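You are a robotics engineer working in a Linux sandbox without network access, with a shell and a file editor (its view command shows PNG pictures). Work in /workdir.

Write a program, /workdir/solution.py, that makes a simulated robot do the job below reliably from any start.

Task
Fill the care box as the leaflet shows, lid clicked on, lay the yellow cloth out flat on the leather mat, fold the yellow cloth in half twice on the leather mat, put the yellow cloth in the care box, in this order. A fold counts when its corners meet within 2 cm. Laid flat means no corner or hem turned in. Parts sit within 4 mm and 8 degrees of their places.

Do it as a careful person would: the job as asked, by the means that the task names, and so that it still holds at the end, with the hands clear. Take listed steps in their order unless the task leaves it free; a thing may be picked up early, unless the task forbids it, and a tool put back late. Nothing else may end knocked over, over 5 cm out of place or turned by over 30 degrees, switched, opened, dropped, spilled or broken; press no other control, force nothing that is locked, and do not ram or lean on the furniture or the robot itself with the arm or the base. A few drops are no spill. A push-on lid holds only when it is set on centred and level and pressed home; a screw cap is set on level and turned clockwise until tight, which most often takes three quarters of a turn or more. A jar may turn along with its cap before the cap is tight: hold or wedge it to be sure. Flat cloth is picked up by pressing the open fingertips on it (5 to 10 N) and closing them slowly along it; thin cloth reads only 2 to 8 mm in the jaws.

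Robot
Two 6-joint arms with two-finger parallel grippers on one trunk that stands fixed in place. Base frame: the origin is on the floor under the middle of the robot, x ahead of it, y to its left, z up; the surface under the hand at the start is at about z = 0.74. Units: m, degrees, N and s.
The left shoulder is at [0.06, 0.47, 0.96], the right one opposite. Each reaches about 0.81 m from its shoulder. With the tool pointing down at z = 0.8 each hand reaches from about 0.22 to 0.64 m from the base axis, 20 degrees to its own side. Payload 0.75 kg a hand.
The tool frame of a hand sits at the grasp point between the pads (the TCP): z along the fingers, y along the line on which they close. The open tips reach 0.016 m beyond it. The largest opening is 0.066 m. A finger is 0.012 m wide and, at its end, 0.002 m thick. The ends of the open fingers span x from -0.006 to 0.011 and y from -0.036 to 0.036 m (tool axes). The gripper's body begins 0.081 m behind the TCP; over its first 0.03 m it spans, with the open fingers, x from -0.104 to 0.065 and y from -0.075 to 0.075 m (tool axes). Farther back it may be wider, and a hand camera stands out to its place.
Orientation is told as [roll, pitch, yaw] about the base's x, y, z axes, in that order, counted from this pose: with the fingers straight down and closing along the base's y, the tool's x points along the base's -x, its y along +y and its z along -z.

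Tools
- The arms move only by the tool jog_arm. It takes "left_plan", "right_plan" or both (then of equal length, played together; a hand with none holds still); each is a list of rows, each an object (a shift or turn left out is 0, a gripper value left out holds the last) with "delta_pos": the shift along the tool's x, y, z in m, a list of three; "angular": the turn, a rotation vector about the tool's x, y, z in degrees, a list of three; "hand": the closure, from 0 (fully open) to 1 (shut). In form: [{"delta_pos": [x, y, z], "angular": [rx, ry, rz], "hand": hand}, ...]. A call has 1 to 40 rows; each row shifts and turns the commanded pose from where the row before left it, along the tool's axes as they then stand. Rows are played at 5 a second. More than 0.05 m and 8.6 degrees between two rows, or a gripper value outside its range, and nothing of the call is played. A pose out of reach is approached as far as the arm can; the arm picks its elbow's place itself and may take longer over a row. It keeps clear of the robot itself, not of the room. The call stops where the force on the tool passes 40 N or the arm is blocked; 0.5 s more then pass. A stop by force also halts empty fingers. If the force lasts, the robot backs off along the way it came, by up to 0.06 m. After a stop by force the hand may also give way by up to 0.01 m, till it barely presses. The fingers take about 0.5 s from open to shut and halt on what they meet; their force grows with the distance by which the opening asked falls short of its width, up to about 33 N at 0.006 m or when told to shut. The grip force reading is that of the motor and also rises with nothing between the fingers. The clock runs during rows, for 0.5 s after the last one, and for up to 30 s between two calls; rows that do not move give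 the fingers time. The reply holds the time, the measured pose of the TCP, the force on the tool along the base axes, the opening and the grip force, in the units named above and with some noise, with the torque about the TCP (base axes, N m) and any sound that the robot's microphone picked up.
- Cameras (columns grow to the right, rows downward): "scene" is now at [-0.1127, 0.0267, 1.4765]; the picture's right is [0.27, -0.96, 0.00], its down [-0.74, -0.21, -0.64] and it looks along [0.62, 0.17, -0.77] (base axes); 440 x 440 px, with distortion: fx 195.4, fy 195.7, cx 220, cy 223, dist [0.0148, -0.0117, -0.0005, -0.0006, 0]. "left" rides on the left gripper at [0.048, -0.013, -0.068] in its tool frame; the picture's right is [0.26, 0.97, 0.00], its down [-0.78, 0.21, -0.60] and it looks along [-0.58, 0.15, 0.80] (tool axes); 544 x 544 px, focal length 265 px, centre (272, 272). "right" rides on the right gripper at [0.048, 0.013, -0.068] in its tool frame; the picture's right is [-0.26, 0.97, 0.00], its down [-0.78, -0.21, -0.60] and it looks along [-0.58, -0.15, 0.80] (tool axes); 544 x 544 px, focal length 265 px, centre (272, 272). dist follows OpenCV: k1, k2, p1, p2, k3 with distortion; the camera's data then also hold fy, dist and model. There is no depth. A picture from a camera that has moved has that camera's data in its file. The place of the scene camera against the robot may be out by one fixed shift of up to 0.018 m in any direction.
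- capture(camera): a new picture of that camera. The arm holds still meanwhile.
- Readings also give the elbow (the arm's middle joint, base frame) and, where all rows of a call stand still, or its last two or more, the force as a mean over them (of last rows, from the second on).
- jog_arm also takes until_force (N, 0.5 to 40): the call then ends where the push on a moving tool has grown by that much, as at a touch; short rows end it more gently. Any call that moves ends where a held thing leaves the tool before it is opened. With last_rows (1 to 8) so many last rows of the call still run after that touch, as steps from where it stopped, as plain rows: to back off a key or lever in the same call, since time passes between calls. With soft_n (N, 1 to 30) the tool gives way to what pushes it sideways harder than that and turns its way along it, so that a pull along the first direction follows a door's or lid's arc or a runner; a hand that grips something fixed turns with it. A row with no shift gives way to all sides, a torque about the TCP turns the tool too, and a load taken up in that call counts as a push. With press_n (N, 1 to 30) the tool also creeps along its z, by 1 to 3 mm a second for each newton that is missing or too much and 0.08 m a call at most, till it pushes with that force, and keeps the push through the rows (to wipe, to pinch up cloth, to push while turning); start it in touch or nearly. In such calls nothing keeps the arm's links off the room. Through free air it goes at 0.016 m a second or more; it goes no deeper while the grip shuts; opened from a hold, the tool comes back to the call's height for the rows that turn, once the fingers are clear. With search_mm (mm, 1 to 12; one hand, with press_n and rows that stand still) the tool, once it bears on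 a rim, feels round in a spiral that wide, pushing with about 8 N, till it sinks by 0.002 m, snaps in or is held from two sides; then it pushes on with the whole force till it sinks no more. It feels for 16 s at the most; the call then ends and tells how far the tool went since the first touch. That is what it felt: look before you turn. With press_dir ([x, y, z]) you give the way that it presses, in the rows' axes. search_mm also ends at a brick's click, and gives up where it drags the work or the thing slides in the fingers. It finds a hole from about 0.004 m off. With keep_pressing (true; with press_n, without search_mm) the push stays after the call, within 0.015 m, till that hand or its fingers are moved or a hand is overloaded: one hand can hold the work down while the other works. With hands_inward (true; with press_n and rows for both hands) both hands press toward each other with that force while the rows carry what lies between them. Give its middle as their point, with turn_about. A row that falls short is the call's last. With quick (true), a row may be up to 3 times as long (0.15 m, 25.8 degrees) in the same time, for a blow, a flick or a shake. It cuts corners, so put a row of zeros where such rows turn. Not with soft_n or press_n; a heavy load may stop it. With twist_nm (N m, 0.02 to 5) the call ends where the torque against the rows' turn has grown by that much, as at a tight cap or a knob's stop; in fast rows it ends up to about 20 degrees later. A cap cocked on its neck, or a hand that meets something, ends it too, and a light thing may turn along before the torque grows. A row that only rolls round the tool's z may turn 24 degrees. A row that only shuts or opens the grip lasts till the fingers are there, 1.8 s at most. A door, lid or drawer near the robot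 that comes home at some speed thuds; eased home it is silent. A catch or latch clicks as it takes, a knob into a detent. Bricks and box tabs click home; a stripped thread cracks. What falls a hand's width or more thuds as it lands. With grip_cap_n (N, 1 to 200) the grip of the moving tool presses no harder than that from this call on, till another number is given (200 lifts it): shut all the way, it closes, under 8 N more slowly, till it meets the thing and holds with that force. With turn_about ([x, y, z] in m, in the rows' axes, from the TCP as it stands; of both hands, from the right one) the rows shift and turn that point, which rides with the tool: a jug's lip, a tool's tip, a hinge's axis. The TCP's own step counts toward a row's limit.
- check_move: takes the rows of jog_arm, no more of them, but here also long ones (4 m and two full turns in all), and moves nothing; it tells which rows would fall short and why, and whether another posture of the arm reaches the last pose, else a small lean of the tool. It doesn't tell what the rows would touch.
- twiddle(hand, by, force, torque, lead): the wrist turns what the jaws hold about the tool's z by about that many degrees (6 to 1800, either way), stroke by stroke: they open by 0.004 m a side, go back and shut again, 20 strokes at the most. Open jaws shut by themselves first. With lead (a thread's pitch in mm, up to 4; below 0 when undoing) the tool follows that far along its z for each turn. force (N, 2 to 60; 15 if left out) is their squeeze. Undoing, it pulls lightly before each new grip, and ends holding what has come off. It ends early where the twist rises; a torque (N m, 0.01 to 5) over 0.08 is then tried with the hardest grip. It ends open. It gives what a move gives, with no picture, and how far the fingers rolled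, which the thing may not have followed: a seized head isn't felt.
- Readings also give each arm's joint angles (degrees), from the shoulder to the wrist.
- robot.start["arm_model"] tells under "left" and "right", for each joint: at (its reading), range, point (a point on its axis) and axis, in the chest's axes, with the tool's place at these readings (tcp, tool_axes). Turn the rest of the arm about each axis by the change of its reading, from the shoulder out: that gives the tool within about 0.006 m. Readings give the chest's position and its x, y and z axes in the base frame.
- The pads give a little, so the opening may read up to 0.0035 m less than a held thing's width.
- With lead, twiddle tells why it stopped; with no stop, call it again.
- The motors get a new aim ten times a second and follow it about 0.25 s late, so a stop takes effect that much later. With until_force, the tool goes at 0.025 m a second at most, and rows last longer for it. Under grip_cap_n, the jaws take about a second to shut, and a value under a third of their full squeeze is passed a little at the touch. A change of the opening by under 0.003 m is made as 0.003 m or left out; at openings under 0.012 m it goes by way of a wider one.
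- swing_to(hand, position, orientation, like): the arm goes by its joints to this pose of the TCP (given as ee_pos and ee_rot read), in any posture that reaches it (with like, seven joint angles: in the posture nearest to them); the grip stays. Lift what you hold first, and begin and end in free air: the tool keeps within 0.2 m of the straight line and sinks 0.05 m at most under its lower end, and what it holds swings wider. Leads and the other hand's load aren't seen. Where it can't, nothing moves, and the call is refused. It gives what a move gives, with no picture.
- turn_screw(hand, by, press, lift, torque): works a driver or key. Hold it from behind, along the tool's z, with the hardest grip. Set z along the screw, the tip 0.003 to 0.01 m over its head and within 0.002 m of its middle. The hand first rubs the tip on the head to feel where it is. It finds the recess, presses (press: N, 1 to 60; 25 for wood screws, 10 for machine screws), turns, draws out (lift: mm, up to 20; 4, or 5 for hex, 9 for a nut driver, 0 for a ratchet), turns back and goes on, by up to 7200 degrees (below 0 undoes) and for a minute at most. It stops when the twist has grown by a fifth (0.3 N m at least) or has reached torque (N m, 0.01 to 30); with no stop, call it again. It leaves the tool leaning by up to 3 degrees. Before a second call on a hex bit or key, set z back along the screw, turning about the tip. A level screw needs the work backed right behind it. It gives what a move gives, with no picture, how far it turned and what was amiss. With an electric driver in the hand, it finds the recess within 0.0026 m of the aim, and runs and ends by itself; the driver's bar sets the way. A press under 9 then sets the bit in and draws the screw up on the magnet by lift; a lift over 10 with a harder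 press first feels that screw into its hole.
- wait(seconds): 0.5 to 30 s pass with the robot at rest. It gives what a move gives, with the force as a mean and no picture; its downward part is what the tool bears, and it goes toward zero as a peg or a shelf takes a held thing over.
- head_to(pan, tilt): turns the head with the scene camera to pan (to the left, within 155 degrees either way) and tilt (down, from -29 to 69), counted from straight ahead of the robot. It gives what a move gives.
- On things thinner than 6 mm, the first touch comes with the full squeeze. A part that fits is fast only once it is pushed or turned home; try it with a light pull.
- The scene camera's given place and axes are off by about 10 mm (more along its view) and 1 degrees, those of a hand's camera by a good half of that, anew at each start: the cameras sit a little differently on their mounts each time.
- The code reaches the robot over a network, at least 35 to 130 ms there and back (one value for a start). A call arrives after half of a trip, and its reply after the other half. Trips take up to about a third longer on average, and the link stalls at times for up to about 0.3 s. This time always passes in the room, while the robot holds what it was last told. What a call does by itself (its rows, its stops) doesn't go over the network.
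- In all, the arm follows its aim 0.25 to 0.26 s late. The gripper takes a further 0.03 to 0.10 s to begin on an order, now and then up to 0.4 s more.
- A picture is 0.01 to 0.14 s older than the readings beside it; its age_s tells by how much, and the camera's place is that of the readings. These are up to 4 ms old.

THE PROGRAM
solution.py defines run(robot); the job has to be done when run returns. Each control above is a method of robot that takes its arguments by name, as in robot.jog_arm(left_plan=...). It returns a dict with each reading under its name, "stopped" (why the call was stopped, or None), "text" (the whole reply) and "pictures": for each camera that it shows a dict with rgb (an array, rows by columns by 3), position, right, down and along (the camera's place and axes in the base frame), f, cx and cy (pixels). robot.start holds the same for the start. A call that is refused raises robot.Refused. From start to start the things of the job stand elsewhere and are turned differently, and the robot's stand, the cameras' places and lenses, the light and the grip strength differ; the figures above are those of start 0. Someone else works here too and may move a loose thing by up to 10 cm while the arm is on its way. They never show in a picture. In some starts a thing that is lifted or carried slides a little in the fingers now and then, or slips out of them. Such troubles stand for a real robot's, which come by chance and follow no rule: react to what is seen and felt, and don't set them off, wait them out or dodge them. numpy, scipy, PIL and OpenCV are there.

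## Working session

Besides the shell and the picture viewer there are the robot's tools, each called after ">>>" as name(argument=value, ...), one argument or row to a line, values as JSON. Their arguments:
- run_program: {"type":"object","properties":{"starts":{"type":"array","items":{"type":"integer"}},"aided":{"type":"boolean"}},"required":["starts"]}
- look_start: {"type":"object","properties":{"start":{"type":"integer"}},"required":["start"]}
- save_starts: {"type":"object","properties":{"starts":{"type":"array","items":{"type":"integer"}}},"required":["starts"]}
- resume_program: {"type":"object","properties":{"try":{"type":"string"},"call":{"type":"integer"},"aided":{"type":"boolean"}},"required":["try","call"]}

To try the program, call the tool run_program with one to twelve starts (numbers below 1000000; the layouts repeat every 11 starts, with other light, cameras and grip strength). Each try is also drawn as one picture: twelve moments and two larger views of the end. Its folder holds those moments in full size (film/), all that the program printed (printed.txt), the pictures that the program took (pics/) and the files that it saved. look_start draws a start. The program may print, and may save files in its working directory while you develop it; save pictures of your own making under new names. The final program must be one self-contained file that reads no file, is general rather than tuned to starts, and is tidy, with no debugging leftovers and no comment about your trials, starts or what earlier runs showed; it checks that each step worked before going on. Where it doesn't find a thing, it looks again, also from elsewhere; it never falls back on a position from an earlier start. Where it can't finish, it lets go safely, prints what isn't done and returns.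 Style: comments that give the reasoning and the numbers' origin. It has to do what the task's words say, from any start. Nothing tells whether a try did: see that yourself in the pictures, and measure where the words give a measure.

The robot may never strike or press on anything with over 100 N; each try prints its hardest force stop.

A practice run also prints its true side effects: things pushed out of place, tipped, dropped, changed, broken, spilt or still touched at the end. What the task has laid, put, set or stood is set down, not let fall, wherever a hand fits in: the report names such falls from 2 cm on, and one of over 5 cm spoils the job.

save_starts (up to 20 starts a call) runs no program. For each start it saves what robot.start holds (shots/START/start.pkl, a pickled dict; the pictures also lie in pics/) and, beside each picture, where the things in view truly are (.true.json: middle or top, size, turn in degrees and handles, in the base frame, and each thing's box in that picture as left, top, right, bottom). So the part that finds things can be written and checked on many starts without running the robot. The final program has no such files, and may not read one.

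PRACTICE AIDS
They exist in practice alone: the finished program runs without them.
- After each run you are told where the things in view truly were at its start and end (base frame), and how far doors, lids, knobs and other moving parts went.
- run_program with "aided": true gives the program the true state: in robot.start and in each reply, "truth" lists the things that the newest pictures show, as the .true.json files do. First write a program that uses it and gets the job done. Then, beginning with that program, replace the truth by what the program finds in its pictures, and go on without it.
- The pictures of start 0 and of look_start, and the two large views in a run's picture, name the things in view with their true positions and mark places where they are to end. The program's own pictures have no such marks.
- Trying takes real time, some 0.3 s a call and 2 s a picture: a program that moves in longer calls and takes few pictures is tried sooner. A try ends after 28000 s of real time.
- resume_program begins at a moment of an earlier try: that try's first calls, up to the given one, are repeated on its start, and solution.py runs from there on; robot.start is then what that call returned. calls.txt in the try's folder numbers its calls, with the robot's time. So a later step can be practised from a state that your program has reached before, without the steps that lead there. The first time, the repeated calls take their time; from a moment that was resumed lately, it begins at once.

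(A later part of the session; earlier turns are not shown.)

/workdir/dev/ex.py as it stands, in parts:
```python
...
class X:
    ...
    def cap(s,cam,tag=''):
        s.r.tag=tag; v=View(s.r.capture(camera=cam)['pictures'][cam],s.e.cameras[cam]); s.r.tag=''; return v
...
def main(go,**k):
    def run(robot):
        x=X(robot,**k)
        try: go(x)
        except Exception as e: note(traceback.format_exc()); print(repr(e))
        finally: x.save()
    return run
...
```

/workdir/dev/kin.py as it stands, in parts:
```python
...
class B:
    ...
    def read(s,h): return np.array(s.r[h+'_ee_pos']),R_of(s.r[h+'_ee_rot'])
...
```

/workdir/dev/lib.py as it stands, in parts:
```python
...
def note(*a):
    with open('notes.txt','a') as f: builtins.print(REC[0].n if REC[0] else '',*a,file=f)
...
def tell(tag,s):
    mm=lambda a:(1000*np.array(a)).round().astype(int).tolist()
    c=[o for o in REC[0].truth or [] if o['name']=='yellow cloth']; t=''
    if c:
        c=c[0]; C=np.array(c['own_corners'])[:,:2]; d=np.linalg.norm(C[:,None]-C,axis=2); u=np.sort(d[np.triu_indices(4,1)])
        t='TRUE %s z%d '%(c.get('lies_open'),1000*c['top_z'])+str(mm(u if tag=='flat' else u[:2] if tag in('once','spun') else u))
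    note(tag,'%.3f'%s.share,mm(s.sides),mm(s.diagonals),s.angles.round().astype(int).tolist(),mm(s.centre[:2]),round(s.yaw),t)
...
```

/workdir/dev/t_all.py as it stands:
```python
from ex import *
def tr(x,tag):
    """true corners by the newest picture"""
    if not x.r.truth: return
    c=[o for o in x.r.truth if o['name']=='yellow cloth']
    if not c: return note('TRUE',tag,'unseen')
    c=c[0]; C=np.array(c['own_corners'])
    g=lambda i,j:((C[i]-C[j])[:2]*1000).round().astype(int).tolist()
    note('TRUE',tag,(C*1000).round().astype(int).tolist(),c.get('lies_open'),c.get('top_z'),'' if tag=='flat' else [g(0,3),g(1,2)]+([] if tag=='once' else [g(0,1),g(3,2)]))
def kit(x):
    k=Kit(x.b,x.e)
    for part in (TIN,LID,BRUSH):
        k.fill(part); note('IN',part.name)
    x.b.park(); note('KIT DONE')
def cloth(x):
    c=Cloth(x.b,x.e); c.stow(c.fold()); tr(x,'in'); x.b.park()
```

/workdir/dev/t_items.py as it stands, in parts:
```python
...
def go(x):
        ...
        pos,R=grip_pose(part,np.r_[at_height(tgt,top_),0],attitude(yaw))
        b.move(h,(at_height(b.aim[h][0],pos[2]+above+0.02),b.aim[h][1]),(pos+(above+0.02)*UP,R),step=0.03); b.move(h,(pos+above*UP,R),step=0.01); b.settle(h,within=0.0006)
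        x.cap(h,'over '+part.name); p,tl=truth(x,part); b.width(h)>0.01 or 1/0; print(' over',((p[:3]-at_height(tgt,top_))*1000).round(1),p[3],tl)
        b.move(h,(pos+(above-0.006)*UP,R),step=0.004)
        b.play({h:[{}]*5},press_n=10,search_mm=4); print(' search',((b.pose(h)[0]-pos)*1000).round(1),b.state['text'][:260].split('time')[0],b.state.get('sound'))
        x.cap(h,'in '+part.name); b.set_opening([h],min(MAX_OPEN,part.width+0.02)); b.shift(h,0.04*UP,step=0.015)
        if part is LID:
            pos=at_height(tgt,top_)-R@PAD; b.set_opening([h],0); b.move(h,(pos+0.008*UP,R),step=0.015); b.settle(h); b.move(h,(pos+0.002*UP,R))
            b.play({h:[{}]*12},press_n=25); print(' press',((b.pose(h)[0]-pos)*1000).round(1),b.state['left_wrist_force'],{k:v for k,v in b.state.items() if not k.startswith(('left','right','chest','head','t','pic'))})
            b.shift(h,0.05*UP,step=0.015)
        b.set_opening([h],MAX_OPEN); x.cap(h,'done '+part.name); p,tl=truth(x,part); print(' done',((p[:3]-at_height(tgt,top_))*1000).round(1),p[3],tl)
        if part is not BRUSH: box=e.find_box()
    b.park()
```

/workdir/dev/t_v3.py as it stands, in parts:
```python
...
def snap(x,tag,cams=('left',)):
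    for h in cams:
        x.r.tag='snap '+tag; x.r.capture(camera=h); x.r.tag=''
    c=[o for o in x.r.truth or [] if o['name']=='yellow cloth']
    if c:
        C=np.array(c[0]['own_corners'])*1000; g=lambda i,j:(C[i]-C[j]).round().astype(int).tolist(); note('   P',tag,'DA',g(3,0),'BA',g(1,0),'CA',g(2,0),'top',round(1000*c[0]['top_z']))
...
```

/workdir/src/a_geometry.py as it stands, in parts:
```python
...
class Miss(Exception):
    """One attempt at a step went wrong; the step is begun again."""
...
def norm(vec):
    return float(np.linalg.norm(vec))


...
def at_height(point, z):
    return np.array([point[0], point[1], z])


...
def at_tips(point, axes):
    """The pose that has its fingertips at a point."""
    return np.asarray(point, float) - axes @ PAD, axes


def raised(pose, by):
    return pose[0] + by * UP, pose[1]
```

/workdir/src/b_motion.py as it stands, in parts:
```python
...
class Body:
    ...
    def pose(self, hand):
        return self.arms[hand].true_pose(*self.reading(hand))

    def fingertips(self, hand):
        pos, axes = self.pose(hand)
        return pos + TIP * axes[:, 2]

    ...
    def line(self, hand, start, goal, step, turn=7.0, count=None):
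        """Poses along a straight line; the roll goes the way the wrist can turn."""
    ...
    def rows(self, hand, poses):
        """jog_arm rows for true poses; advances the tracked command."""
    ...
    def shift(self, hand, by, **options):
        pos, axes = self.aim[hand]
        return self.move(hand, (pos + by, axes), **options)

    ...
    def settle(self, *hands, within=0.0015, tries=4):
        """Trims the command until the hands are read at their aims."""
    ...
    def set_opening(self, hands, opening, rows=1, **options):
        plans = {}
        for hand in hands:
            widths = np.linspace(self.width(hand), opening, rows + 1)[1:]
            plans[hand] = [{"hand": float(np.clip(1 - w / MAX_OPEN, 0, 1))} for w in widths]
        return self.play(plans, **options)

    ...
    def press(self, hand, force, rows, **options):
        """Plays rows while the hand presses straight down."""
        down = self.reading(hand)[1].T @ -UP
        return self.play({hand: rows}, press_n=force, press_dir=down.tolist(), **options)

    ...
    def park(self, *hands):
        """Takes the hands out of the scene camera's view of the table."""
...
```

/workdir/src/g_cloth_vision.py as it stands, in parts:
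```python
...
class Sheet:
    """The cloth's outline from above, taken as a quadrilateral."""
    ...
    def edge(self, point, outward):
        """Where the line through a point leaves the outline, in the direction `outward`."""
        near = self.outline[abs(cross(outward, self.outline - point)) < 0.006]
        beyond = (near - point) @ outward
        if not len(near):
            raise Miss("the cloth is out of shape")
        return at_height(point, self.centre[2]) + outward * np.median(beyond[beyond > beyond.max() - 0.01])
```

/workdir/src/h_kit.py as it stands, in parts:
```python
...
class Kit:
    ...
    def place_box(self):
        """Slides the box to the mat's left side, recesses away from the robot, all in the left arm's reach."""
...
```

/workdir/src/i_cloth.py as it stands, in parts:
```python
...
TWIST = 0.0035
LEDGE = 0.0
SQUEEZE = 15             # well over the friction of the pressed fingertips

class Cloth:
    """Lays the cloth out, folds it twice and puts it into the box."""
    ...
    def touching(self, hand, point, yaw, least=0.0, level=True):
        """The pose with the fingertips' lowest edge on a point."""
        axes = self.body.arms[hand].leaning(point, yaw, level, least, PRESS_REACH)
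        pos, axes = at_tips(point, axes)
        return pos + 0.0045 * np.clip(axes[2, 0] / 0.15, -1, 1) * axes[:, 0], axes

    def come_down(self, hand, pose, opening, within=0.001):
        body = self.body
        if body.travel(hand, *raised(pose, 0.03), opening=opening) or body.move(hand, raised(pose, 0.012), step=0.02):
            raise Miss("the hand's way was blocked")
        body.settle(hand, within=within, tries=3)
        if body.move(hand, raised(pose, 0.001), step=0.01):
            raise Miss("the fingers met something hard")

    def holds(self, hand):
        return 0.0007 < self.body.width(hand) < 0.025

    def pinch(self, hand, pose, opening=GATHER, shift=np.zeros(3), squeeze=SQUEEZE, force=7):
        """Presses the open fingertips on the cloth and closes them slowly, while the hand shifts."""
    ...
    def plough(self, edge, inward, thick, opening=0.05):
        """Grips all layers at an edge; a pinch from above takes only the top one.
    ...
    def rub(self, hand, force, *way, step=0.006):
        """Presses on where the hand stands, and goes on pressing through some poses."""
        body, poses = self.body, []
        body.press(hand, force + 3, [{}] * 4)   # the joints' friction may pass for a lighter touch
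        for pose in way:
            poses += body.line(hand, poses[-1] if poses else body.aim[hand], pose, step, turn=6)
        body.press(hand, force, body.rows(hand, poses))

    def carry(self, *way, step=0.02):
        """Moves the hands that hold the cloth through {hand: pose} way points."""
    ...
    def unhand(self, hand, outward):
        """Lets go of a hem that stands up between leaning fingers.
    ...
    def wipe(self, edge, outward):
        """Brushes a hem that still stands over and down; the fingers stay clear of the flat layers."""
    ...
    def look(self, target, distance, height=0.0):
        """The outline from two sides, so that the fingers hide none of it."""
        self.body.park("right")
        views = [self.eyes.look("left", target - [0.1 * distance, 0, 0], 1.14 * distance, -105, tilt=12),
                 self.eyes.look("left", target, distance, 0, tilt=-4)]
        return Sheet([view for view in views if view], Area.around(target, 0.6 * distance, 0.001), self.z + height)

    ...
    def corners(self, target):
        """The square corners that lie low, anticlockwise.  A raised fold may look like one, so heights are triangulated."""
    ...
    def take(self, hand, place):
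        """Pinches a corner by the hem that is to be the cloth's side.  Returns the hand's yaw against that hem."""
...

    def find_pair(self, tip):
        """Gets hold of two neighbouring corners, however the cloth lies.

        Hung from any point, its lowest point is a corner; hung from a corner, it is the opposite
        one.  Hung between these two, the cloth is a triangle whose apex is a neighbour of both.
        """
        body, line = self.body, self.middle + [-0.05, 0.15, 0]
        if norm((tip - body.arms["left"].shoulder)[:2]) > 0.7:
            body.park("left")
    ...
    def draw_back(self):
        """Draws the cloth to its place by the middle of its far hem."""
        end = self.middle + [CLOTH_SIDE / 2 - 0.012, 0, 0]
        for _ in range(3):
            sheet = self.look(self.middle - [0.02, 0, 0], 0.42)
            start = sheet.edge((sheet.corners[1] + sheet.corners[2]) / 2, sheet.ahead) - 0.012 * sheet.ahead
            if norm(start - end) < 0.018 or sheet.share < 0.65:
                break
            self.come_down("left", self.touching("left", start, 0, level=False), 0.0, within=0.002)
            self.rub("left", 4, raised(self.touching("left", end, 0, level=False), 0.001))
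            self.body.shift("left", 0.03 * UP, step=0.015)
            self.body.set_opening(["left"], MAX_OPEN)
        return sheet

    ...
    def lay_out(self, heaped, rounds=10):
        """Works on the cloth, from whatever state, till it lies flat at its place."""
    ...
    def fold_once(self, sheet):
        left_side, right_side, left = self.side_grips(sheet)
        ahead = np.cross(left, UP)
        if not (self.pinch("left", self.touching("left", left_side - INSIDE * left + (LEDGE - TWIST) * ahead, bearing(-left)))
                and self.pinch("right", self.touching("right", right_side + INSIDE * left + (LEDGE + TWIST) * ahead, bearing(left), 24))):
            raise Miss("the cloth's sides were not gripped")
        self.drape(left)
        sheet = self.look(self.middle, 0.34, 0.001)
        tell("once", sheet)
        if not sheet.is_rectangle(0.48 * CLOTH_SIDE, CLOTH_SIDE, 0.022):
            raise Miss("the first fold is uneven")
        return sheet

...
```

```bash
cd /workdir; cat src/a_geometry.py; cat dev/t_v3.py; cat dev/n2.sh dev/nl.sh dev/at.py dev/build.py; ls dev/cal
```

```text
import copy
import itertools

import cv2
import numpy as np
from scipy import ndimage
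from scipy.optimize import least_squares
from scipy.spatial.transform import Rotation

# ----------------------------------------------------------------------------
# Geometry helpers.  Lengths are metres, angles degrees unless a name says rad.
# ----------------------------------------------------------------------------
UP = np.array([0.0, 0.0, 1.0])
FINGERS_DOWN = np.diag([-1.0, 1.0, -1.0])      # tool axes at roll, pitch, yaw = 0
HANDS = ("left", "right")
TIP = 0.016                                    # fingertips beyond the TCP
PAD = np.array([0.004, 0.0, TIP])              # the middle between the fingertips, in tool axes
MAX_OPEN = 0.066


class Trouble(Exception):
    """A step cannot be finished."""


class Miss(Exception):
    """One attempt at a step went wrong; the step is begun again."""


def rot(vec_rad):
    """Rotation matrix of a rotation vector."""
    x, y, z = vec_rad
    angle = np.sqrt(x * x + y * y + z * z)
    if angle < 1e-12:
        return np.eye(3)
    k = np.array([[0, -z, y], [z, 0, -x], [-y, x, 0]]) / angle
    return np.eye(3) + np.sin(angle) * k + (1 - np.cos(angle)) * k @ k


def rot_vec(matrix):
    return Rotation.from_matrix(matrix).as_rotvec()


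def about_z(deg):
    c, s = np.cos(np.radians(deg)), np.sin(np.radians(deg))
    return np.array([[c, -s, 0], [s, c, 0], [0, 0, 1.0]])


def about_y(deg):
    c, s = np.cos(np.radians(deg)), np.sin(np.radians(deg))
    return np.array([[c, 0, s], [0, 1.0, 0], [-s, 0, c]])


def heading(deg):
    """Level unit vector."""
    return about_z(deg)[:, 0]


def bearing(vec):
    return np.degrees(np.arctan2(vec[1], vec[0]))


def wrap(deg, period=360.0):
    return (deg + period / 2) % period - period / 2


def norm(vec):
    return float(np.linalg.norm(vec))


def unit(vec):
    return np.asarray(vec, float) / max(norm(vec), 1e-12)


def at_height(point, z):
    return np.array([point[0], point[1], z])


def meeting_point(lines):
    """The point nearest to some lines, each given by two of its points."""
    across = [np.eye(3) - np.outer(unit(b - a), unit(b - a)) for a, b in lines]
    return np.linalg.solve(sum(across), sum(m @ a for m, (a, _) in zip(across, lines)))


def attitude(yaw, tilt=0.0, toward=0.0):
    """Tool axes: turned by yaw, then leant so that the fingers point `toward`."""
    return about_z(toward) @ about_y(-tilt) @ about_z(yaw - toward) @ FINGERS_DOWN


def attitude_parts(axes):
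    """The inverse of attitude()."""
    tilt = np.degrees(np.arccos(np.clip(-axes[2, 2], -1, 1)))
    toward = bearing(axes[:, 2])
    upright = about_z(toward) @ about_y(tilt) @ about_z(-toward) @ axes
    return bearing(-upright[:, 0]), tilt, toward


def at_tips(point, axes):
    """The pose that has its fingertips at a point."""
    return np.asarray(point, float) - axes @ PAD, axes


def raised(pose, by):
    return pose[0] + by * UP, pose[1]


from t_all import *
def snap(x,tag,cams=('left',)):
    for h in cams:
        x.r.tag='snap '+tag; x.r.capture(camera=h); x.r.tag=''
    c=[o for o in x.r.truth or [] if o['name']=='yellow cloth']
    if c:
        C=np.array(c[0]['own_corners'])*1000; g=lambda i,j:(C[i]-C[j]).round().astype(int).tolist(); note('   P',tag,'DA',g(3,0),'BA',g(1,0),'CA',g(2,0),'top',round(1000*c[0]['top_z']))
def wipe(x,c,corner,left,ahead,inside=0.035,opening=0.045,h=0.007):
    b=c.body; yaw=bearing(-left)
    p=at_height(corner,c.z+h)-inside*ahead
    c.come_down('left',at_tips(p-0.065*left,attitude(yaw)),opening,within=0.002)
    b.move('left',at_tips(p-0.005*left,attitude(yaw)),at_tips(p+0.01*left+0.02*UP,attitude(yaw)),step=0.01)
    b.shift('left',0.03*UP); b.set_opening(['left'],MAX_OPEN)
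def fold2(x,c,sheet,a,short,leans,ts,opening=0.05,H=0.09):
    body, left, ahead = c.body, sheet.left, sheet.ahead
    end = sheet.edge(sheet.corners[1] - a * ahead, -left)
    if not c.plough(end, left, 0.0035, opening): raise Miss("the cloth's end was not gripped")
    snap(x,'shut')
    start, axes = body.fingertips("left"), body.pose("left")[1]
    goal = sheet.edge(sheet.corners[2] - (a-short) * ahead, left) - (opening-0.01) * left + 0.016 * UP
    def at(tips,lean):
        turned = rot(-np.radians(lean) * ahead) @ axes
        return {"left": (tips - TIP * turned[:, 2], turned)}
    arc=lambda t: at(start + (goal - start) * (1 - np.cos(np.pi * t)) / 2 + H * np.sin(np.pi * t) * UP, np.interp(t, ts, leans))
    last=0
    for t in (0.4,0.7,1.0):
        c.carry(*map(arc,np.arange(last+0.05,t+0.01,0.05)),step=0.015); last=t
        if t==1: body.settle("left", within=0.002, tries=2)
        snap(x,str(t))
    if leans[-1]<49: c.carry(at(goal,49))
    c.unhand("left", left); snap(x,'free',['scene'])
    wipe(x,c,sheet.corners[2],left,ahead); snap(x,'wiped',['scene'])
    sheet = c.look(sheet.centre + 0.07 * left, 0.28, 0.004); tell("twice", sheet)
def go(x):
    c=Cloth(x.b,x.e); i=START if START<11 else 11
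    Kit(x.b,x.e).place_box()
    s=c.lay_out(True,1); s=c.fold_once(s)
    J=dict(leans=(0,(67,45)[i%2],0,0),ts=(0,0.45,0.6,1),a=(0.07,0.055)[i//2%2],short=0.008); note(J)
    fold2(x,c,s,**J)
#!/bin/bash
# n2.sh RUN pattern [tail]: chosen notes, one line per start
for d in $(ls -d /workdir/runs/$1_start* | sort -t t -k3 -n); do echo -n "== ${d##*start}: "; grep "$2" $d/notes.txt | tail -${3:-20} | sed 's/, /,/g; s/  */ /g; s/^[0-9]* //; s/^\(once\|twice\|spun\|flat\).*TRUE/\1/; s/width 0.0*/w/; s/^P //'"; s/'//g" | cut -c1-120 | tr '\n' '|'; echo; done
#!/bin/bash
# nl.sh RUN [grep -v pattern]: one line per start
for d in $(ls -d /workdir/runs/$1_start* | sort -t t -k3 -n); do echo -n "== ${d##*start}: "; grep -v "File\|^    \|Traceback\|left the tool\|   pinch\|tips\|lib.Tr\|^$\|rough\|held \[\|hook\|check\|yaws\|leant${2:+\|$2}" $d/notes.txt | sed 's/np.float64//g; s/\.0,/,/g; s/\.0\]/]/g; s/, /,/g; s/  */ /g; s/; trying again//; s/SHORT.*/SHORT/; s/the force on the tool passed.*/40N/' | cut -c1-140 | sed 's/^[0-9]* take \(.\)[a-z]* \(\[[^]]*\]\) \(.\).*/\1\2\3/' | tr '\n' '|' | sed 's/|[0-9]* width 0.0*/ w/g; s/|\([0-9]* \(flat\|once\|twice\)\)/\n   \1/g'; echo; done
"""top views at note tags: at.py RUN[,RUN] tag[|tag] cols [x0 y0 x1 y1 cell] ; env K = which occurrences"""
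import sys,os,re; sys.path.insert(0,'/workdir/dev')
from lib import *
a=sys.argv; box=[float(v) for v in a[4:9]] if len(a)>4 else [0.26,0.0,0.62,0.37,0.0012]
ims=[];lab=[]
for r in [q for r in a[1].split(',') for q in sorted(glob.glob(f'/workdir/runs/{r}'+('' if '_' in r else '*')))]:
    ns=[(int(l.split()[0]),l.split()[1]) for l in open(r+'/notes.txt') if re.match(r'\d+ (%s) '%a[2],l)]
    if 'K' in os.environ: ns=eval('ns[%s]'%os.environ['K'])
    if not ns: continue
    r=r.split('/')[-1]; d,V=views(r); start=int(r.split('start')[1]); dy=0.05*(start%11==8)
    for n,tag in ns:
        i=max(i for i,p in enumerate(d['pics']) if p['n']<=n and p['cam']!='scene')
        v=V(i); A=Area((box[0],box[1]+dy),(box[2],box[3]+dy),box[4]); im=np.clip(v.flatten(v.rgb,A,d['cal']['mat'][2]+0.001),0,255).astype(np.uint8)[::-1,::-1,::-1].copy()
        t=[o for o in d['pics'][i]['truth'] or [] if o['name']=='yellow cloth']
        if t:
            m=d['cal']['mat']
            for k,c in enumerate(t[0]['own_corners']):
                p=placed(m,np.array(c)-[0.455,0.195+dy,0.742]); q=np.array(A.shape)-1-(p[:2]-A.low)/A.cell
                cv2.circle(im,(int(q[1]),int(q[0])),2,(255,0,0),-1); cv2.putText(im,'ABCD'[k],(int(q[1])+3,int(q[0])-3),0,0.4,(255,0,0),1)
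        ims.append(im); lab.append(f"{r[:3]}_{start} {tag} n{n}")
mont(ims,'/workdir/dev/m.png',cols=int(a[3]),size=ims[0].shape[1::-1],labels=lab); print(len(ims))
"""assembles solution.py from src, without the development lines"""
import glob,re,sys
parts=[]
for f in sorted(glob.glob('/workdir/src/[a-z]_*.py')):
    L=[l for l in open(f).read().split('\n') if not re.search(r'^\s*(note|probe|tell)\(|: note\(|self\.best=|self\.dbg=',l)]
    parts.append('\n'.join(L).strip('\n'))
out=sys.argv[1] if len(sys.argv)>1 else '/workdir/solution.py'
open(out,'w').write('\n\n\n'.join(parts)+'\n'); compile(open(out).read(),out,'exec'); print(out,len(open(out).read().split('\n')),'lines')
0.pkl
1.pkl
10.pkl
15.pkl
2.pkl
3.pkl
4.pkl
5.pkl
6.pkl
7.pkl
8.pkl
9.pkl
```

```bash
cd /workdir; cat runs/115_start3/notes.txt | tail -20; sed -n 80,110p runs/115_start3/calls.txt | cut -c1-200; cat runs/112_start6/notes.txt | head -20
```

```text
53    tips [[491.0, -224.0], [321.0, -147.0]]
53 rough [ 0.392 -0.156  0.747] 0.2
56    take right [491.0, -223.0] True [131, -143]
62    pinch right [ 0.7 -0.4 -0.1] 0
63    width 0.0023
67    take left [328.0, -167.0] True [17, -75]
73    pinch left [ 1.  -4.7  4.5] 40
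74    width 0.0019
74    yaws {'left': np.float64(-90.0), 'right': np.float64(-90.0)}
126 flat 0.774 [224, 287, 242, 288] [372, 368] [104, 109, 95, 89] [355, 194] 0 TRUE 0.82 z749 [224, 241, 286, 287, 367, 371]
126 Traceback (most recent call last):
  File "/workdir/dev/ex.py", line 66, in run
    try: go(x)
         ~~^^^
  File "/workdir/dev/t_v5.py", line 23, in go
    s=c.lay_out(True,1)
  File "/workdir/src/i_cloth.py", line 315, in lay_out
    raise Trouble("the cloth does not lie flat")
lib.Trouble: the cloth does not lie flat

80 119.9 s jog_arm
81 123.4 s jog_arm
82 125.6 s jog_arm
83 126.6 s jog_arm
84 126.6 s capture
85 130.4 s jog_arm
86 131.4 s jog_arm
87 131.4 s capture
88 133.9 s jog_arm
89 134.7 s jog_arm
90 135.4 s jog_arm
91 136.2 s jog_arm
92 136.9 s jog_arm
93 137.9 s jog_arm
94 139.3 s jog_arm
95 143.4 s jog_arm
96 144.6 s jog_arm
97 145.8 s jog_arm
98 149.9 s jog_arm
99 150.9 s jog_arm
100 150.9 s capture
101 154.9 s jog_arm
102 155.9 s jog_arm
103 155.9 s capture
104 158.4 s jog_arm
105 159.1 s jog_arm
106 159.9 s jog_arm
107 160.9 s jog_arm
108 162.2 s jog_arm
109 166.2 s jog_arm
110 167.4 s jog_arm
37    tips [[490.0, -227.0], [321.0, -150.0]]
37 rough [ 0.395 -0.157  0.748] 0.21
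40    take right [490.0, -227.0] True [131, -143]
47    pinch right [ 2.1  1.8 -2.4] 0
48    width 0.0022
52    take left [331.0, -171.0] True [23, -67]
59    pinch left [-0.1 -2.3 -1.4] 40
60    width 0.0018
60    yaws {'left': np.float64(-90.0), 'right': np.float64(-90.00000000000004)}
112 flat 0.770 [229, 288, 229, 284] [372, 360] [101, 109, 97, 109] [358, 203] 3 TRUE 0.8 z749 [232, 232, 280, 289, 355, 379]
123    tips [[239.0, 46.0], [469.0, 57.0], [473.0, 344.0]]
123 rough [0.349 0.197 0.748] 0.83
126    take left [474.0, 345.0] True [-88, -179]
133    pinch left [2.2 0.1 1.1] 0
134    width 0.002
137    line 0.274
143    take left [367.0, 60.0] True [130, 37]
150    pinch left [ 0.3 -1.4  0.5] 0
151    width 0.0022
154    line 0.216
```

```bash
cd /workdir; cat > dev/t_w1.py <<'E'
from t_all import *
def go(x):
    c=Cloth(x.b,x.e); b=x.b
    for J in (dict(inside=0.012,f=4,w=0.0),dict(inside=0.03,f=4,w=0.066),dict(inside=0.03,f=8,w=0.066),dict(inside=0.03,f=8,w=0.0)):
        sheet = c.look(c.middle - [0.02, 0, 0], 0.42); tell('flat',sheet)
        end = c.middle + [CLOTH_SIDE / 2 - J['inside'], 0, 0]
        start = sheet.edge((sheet.corners[1] + sheet.corners[2]) / 2, sheet.ahead) - J['inside'] * sheet.ahead
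        if norm(start-end)<0.018: break
        note(J,start,end)
        c.come_down("left", c.touching("left", start, 0, level=J['w']>0), J['w'], within=0.002)
        b.press('left',J['f']+3,[{}]*4); note('tip',b.fingertips('left'),b.state['left_wrist_force']); x.cap('left','down')
        goal=raised(c.touching("left", end, 0, level=J['w']>0), 0.001)
        for t in (0.33,0.5,1):
            p=b.aim['left']; g=(p[0]+t*(goal[0]-p[0]),goal[1] if t==1 else p[1])
            b.press('left',J['f'],b.rows('left',b.line('left',p,g,0.006,turn=6))); note('tip',b.fingertips('left'),b.state['left_wrist_force']); x.cap('left','t%s'%t)
        b.shift("left", 0.03 * UP, step=0.015); b.set_opening(["left"], MAX_OPEN)
E
cat > solution.py <<'E'
import sys; sys.path.insert(0,'/workdir/dev')
from t_w1 import *
run=main(go)
E
cat dev/pp.py
```

```text
"""raw pictures: pp.py RUN[,RUN] 'indices or tag' cols [x0 y0 x1 y1 scale]"""
import sys; sys.path.insert(0,'/workdir/dev')
from lib import *
a=sys.argv; ims=[];lab=[]
for r in a[1].split(','):
    r=glob.glob(f'/workdir/runs/{r}*')[0].split('/')[-1]; d=load(r)
    idx=eval(a[2]) if a[2][0]=='[' else [i for i,p in enumerate(d['pics']) if any(t in p['tag'] for t in a[2].split('|'))]
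    for i in idx:
        im=d['pics'][i]['rgb'][...,::-1]
        if len(a)>4:
            x0,y0,x1,y1=map(int,a[4:8]); im=cv2.resize(im[y0:y1,x0:x1],None,fx=float(a[8]),fy=float(a[8]),interpolation=cv2.INTER_CUBIC)
        ims.append(np.ascontiguousarray(im)); lab.append(f"{r[:3]}_{r.split('start')[1]} {i} n{d['pics'][i]['n']}")
mont(ims,'/workdir/dev/m.png',cols=int(a[3]),size=ims[0].shape[1::-1],labels=lab); print(len(ims))
```

>>> resume_program(
  try="115_start3",
  call=87,
  aided=true,
)

```text
start 3: the program ran to its end; ended at 190 s after 47 calls; force stops 0; side effects: none; picture: runs/116_start3/film.png
truly, at the start (base frame, m): care box middle [0.387, 0.442, 0.752], turned -178.0 degrees; polish tin middle [0.661, 0.179, 0.76], turned -9.0 degrees; polish brush middle [0.559, -0.066, 0.757], turned -2.0 degrees; polish tin lid middle [0.614, -0.151, 0.745], turned 100.0 degrees; yellow cloth middle [0.389, -0.132, 0.758], its own corners [[0.358, -0.022, 0.741], [0.364, -0.124, 0.741], [0.49, -0.228, 0.741], [0.319, -0.151, 0.741]], 24% lying open; leather mat top [0.455, 0.195, 0.742], turned -90.0 degrees; care box top [0.385, 0.479, 0.746], turned -178.0 degrees; drip pan middle [0.315, -0.26, 0.745], turned -90.0 degrees; drip pan middle [0.41, -0.26, 0.745], turned -90.0 degrees; drip pan middle [0.5, -0.307, 0.745], turned -90.0 degrees; drip pan middle [0.315, -0.355, 0.745], turned -90.0 degrees; drip pan middle [0.41, -0.355, 0.745], turned -90.0 degrees; care kit leaflet middle [0.812, 0.159, 0.873], turned -87.0 degrees; short candle arm middle [0.585, -0.32, 0.767], turned -90.0 degrees
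truly, at the end (base frame, m): care box middle [0.452, 0.501, 0.751], turned -90.0 degrees; polish tin middle [0.661, 0.179, 0.76], turned -9.0 degrees; polish brush middle [0.559, -0.066, 0.757], turned -2.0 degrees; polish tin lid middle [0.614, -0.151, 0.745], turned 100.0 degrees; yellow cloth middle [0.42, 0.175, 0.743], its own corners [[0.563, 0.325, 0.747], [0.563, 0.035, 0.743], [0.279, 0.026, 0.743], [0.269, 0.313, 0.743]], 97% lying open; leather mat top [0.455, 0.195, 0.742], turned -90.0 degrees; care box top [0.415, 0.501, 0.745], turned -90.0 degrees; drip pan middle [0.315, -0.355, 0.745], turned -90.0 degrees; long candle arm middle [0.31, -0.595, 0.769], turned -90.0 degrees; drip pan middle [0.41, -0.355, 0.745], turned -90.0 degrees; drip pan middle [0.315, -0.26, 0.745], turned -90.0 degrees; drip pan middle [0.41, -0.26, 0.745], turned -90.0 degrees; drip pan middle [0.5, -0.307, 0.745], turned -90.0 degrees; candlestick foot middle [0.49, -0.595, 0.819], turned -90.0 degrees; short candle arm middle [0.585, -0.32, 0.767], turned -90.0 degrees
```

```bash
cd /workdir; cat runs/116_start3/notes.txt; python3 dev/pp.py 116 'down|t0|t1' 4 0 100 544 544 0.6
```

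```text
6 flat 0.765 [227, 286, 238, 287] [376, 362] [102, 109, 94, 91] [353, 198] 0 TRUE 0.78 z747 [228, 236, 285, 286, 360, 376]
6 {'inside': 0.012, 'f': 4, 'w': 0.0} [0.458 0.202 0.742] [0.564 0.189 0.742]
12 tip [0.463 0.2   0.742] [-3.9, 2.1, 12.3]
14 tip [0.492 0.191 0.742] [-9.8, 4.9, 6.6]
16 tip [0.527 0.189 0.741] [-12.3, 5.2, 6.2]
18 tip [0.564 0.185 0.741] [-10.8, 6.5, 2.0]
27 flat 0.772 [226, 285, 240, 286] [373, 365] [104, 107, 94, 93] [355, 196] 0 TRUE 0.79 z749 [225, 238, 286, 286, 364, 372]
27 {'inside': 0.03, 'f': 4, 'w': 0.066} [0.447 0.197 0.742] [0.546 0.189 0.742]
32 tip [0.453 0.196 0.742] [-4.1, 3.1, 12.3]
34 tip [0.482 0.191 0.743] [-6.9, 4.1, 6.1]
36 tip [0.516 0.187 0.742] [-7.9, 5.0, 6.4]
38 tip [0.549 0.185 0.742] [-10.0, 4.7, 6.0]
47 flat 0.974 [284, 289, 294, 287] [412, 404] [97, 108, 95, 107] [419, 180] 2 TRUE 0.97 z748 [284, 287, 290, 294, 405, 412]
8
```

View /workdir/dev/m.png

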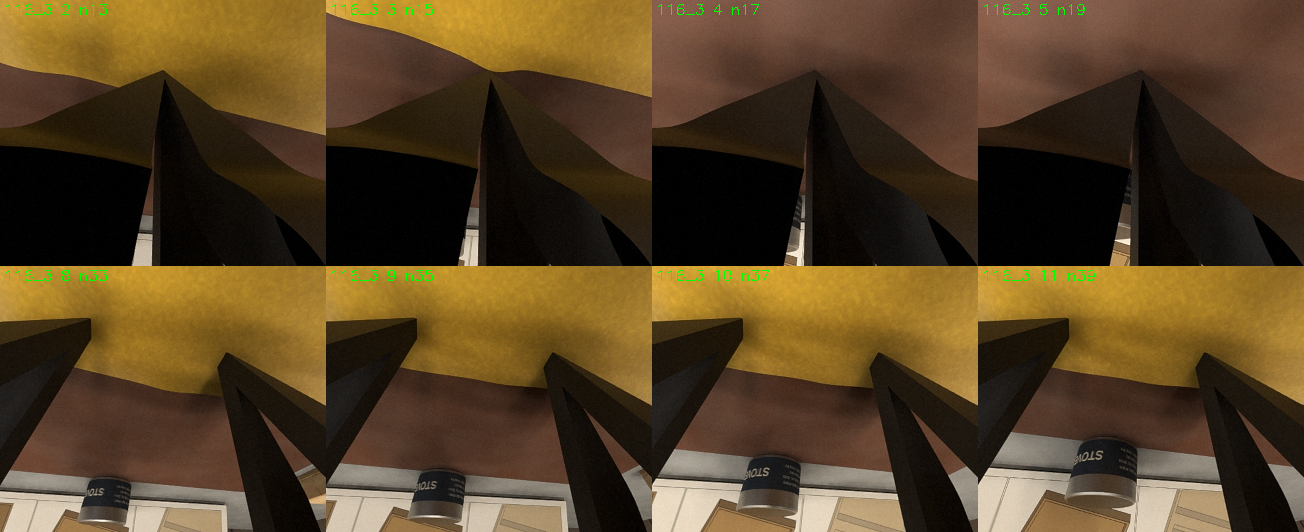

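```bash
cd /workdir; python3 - <<'E'
import re
s=open('src/i_cloth.py').read()
s=s.replace('''        end = self.middle + [CLOTH_SIDE / 2 - 0.012, 0, 0]
''','''        end = self.middle + [CLOTH_SIDE / 2 - 0.028, 0, 0]
''').replace('''sheet.ahead) - 0.012 * sheet.ahead''','''sheet.ahead) - 0.028 * sheet.ahead''')
s=s.replace('''            self.come_down("left", self.touching("left", start, 0, level=False), 0.0, within=0.002)
            self.rub("left", 4, raised(self.touching("left", end, 0, level=False), 0.001))
            self.body.shift("left", 0.03 * UP, step=0.015)
            self.body.set_opening(["left"], MAX_OPEN)
''','''            self.come_down("left", self.touching("left", start, 0), MAX_OPEN, within=0.002)
            self.rub("left", 4, raised(self.touching("left", end, 0), 0.001))
            self.body.shift("left", 0.03 * UP, step=0.015)
''')
old=s[s.index('        body = self.body\n        body.park("left")\n        yaws = {"right": self.take("right", right)}'):s.index('    def find_pair')]
new='''        body = self.body
        body.park("right")
        yaws = {"left": self.take("left", left)}
        apart = at_height(left - right, 0)
        if norm(apart) < 0.25:                  # the slack of the hem lets it go out of the other hand's way
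            tips, axes = body.fingertips("left"), body.aim["left"][1]
            self.carry({"left": at_tips(tips + 0.03 * UP, axes)},
                       {"left": at_tips(tips + 0.05 * UP + [0, 0.25 - norm(apart), 0], axes)})
        return {"right": self.take("right", right), **yaws}

'''
s=s.replace(old,new).replace('LEDGE = 0.0\n','').replace('(LEDGE - TWIST) * ahead','-TWIST * ahead').replace('(LEDGE + TWIST) * ahead','TWIST * ahead').replace('+ -TWIST','- TWIST')
open('src/i_cloth.py','w').write(s)
E
cat > dev/t_v6.py <<'E'
from t_v3 import *
def fold2(x,c,sheet,a,short,leans,ts,opening=0.05,H=0.09,back=0.044,h=0.009):
    body, left, ahead = c.body, sheet.left, sheet.ahead
    end = sheet.edge(sheet.corners[1] - a * ahead, -left)
    if not c.plough(end, left, 0.0035, opening): raise Miss("the cloth's end was not gripped")
    snap(x,'shut')
    start, axes = body.fingertips("left"), body.pose("left")[1]
    goal = sheet.edge(sheet.corners[2] - (a-short) * ahead, left) - back * left + 0.016 * UP
    def at(tips,lean):
        turned = rot(-np.radians(lean) * ahead) @ axes
        return {"left": (tips - TIP * turned[:, 2], turned)}
    arc=lambda t: at(start + (goal - start) * (1 - np.cos(np.pi * t)) / 2 + H * np.sin(np.pi * t) * UP, np.interp(t, ts, leans))
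    last=0
    for t in (0.4,0.7,1.0):
        c.carry(*map(arc,np.arange(last+0.05,t+0.01,0.05)),step=0.015); last=t
        if t==1: body.settle("left", within=0.002, tries=2)
        snap(x,str(t))
    if leans[-1]<49: c.carry(at(goal,49))
    c.unhand("left", left); snap(x,'free',['scene'])
    wipe(x,c,sheet.corners[2],left,ahead,h=h); snap(x,'wiped',['scene'])
    sheet = c.look(sheet.centre + 0.07 * left, 0.28, 0.004); tell("twice", sheet)
def go(x):
    c=Cloth(x.b,x.e); i=START if START<11 else 11
    Kit(x.b,x.e).place_box()
    s=c.lay_out(True,1); Sheet.is_rectangle=lambda *a:True; s=c.fold_once(s)
    J=dict(leans=(0,(0,-20,20)[i%3],0,0),ts=(0,0.45,0.6,1),a=(0.07,0.045)[i//3%2],short=0.008); note('J',J['leans'][1],J['a'])
    fold2(x,c,s,**J)
E
sed -i 's/t_w1/t_v6/' solution.py; grep -n TWIST src/i_cloth.py
```

```text
8:TWIST = 0.0035
359:        if not (self.pinch("left", self.touching("left", left_side - INSIDE * left - TWIST * ahead, bearing(-left)))
360:                and self.pinch("right", self.touching("right", right_side + INSIDE * left + TWIST * ahead, bearing(left), 24))):
```

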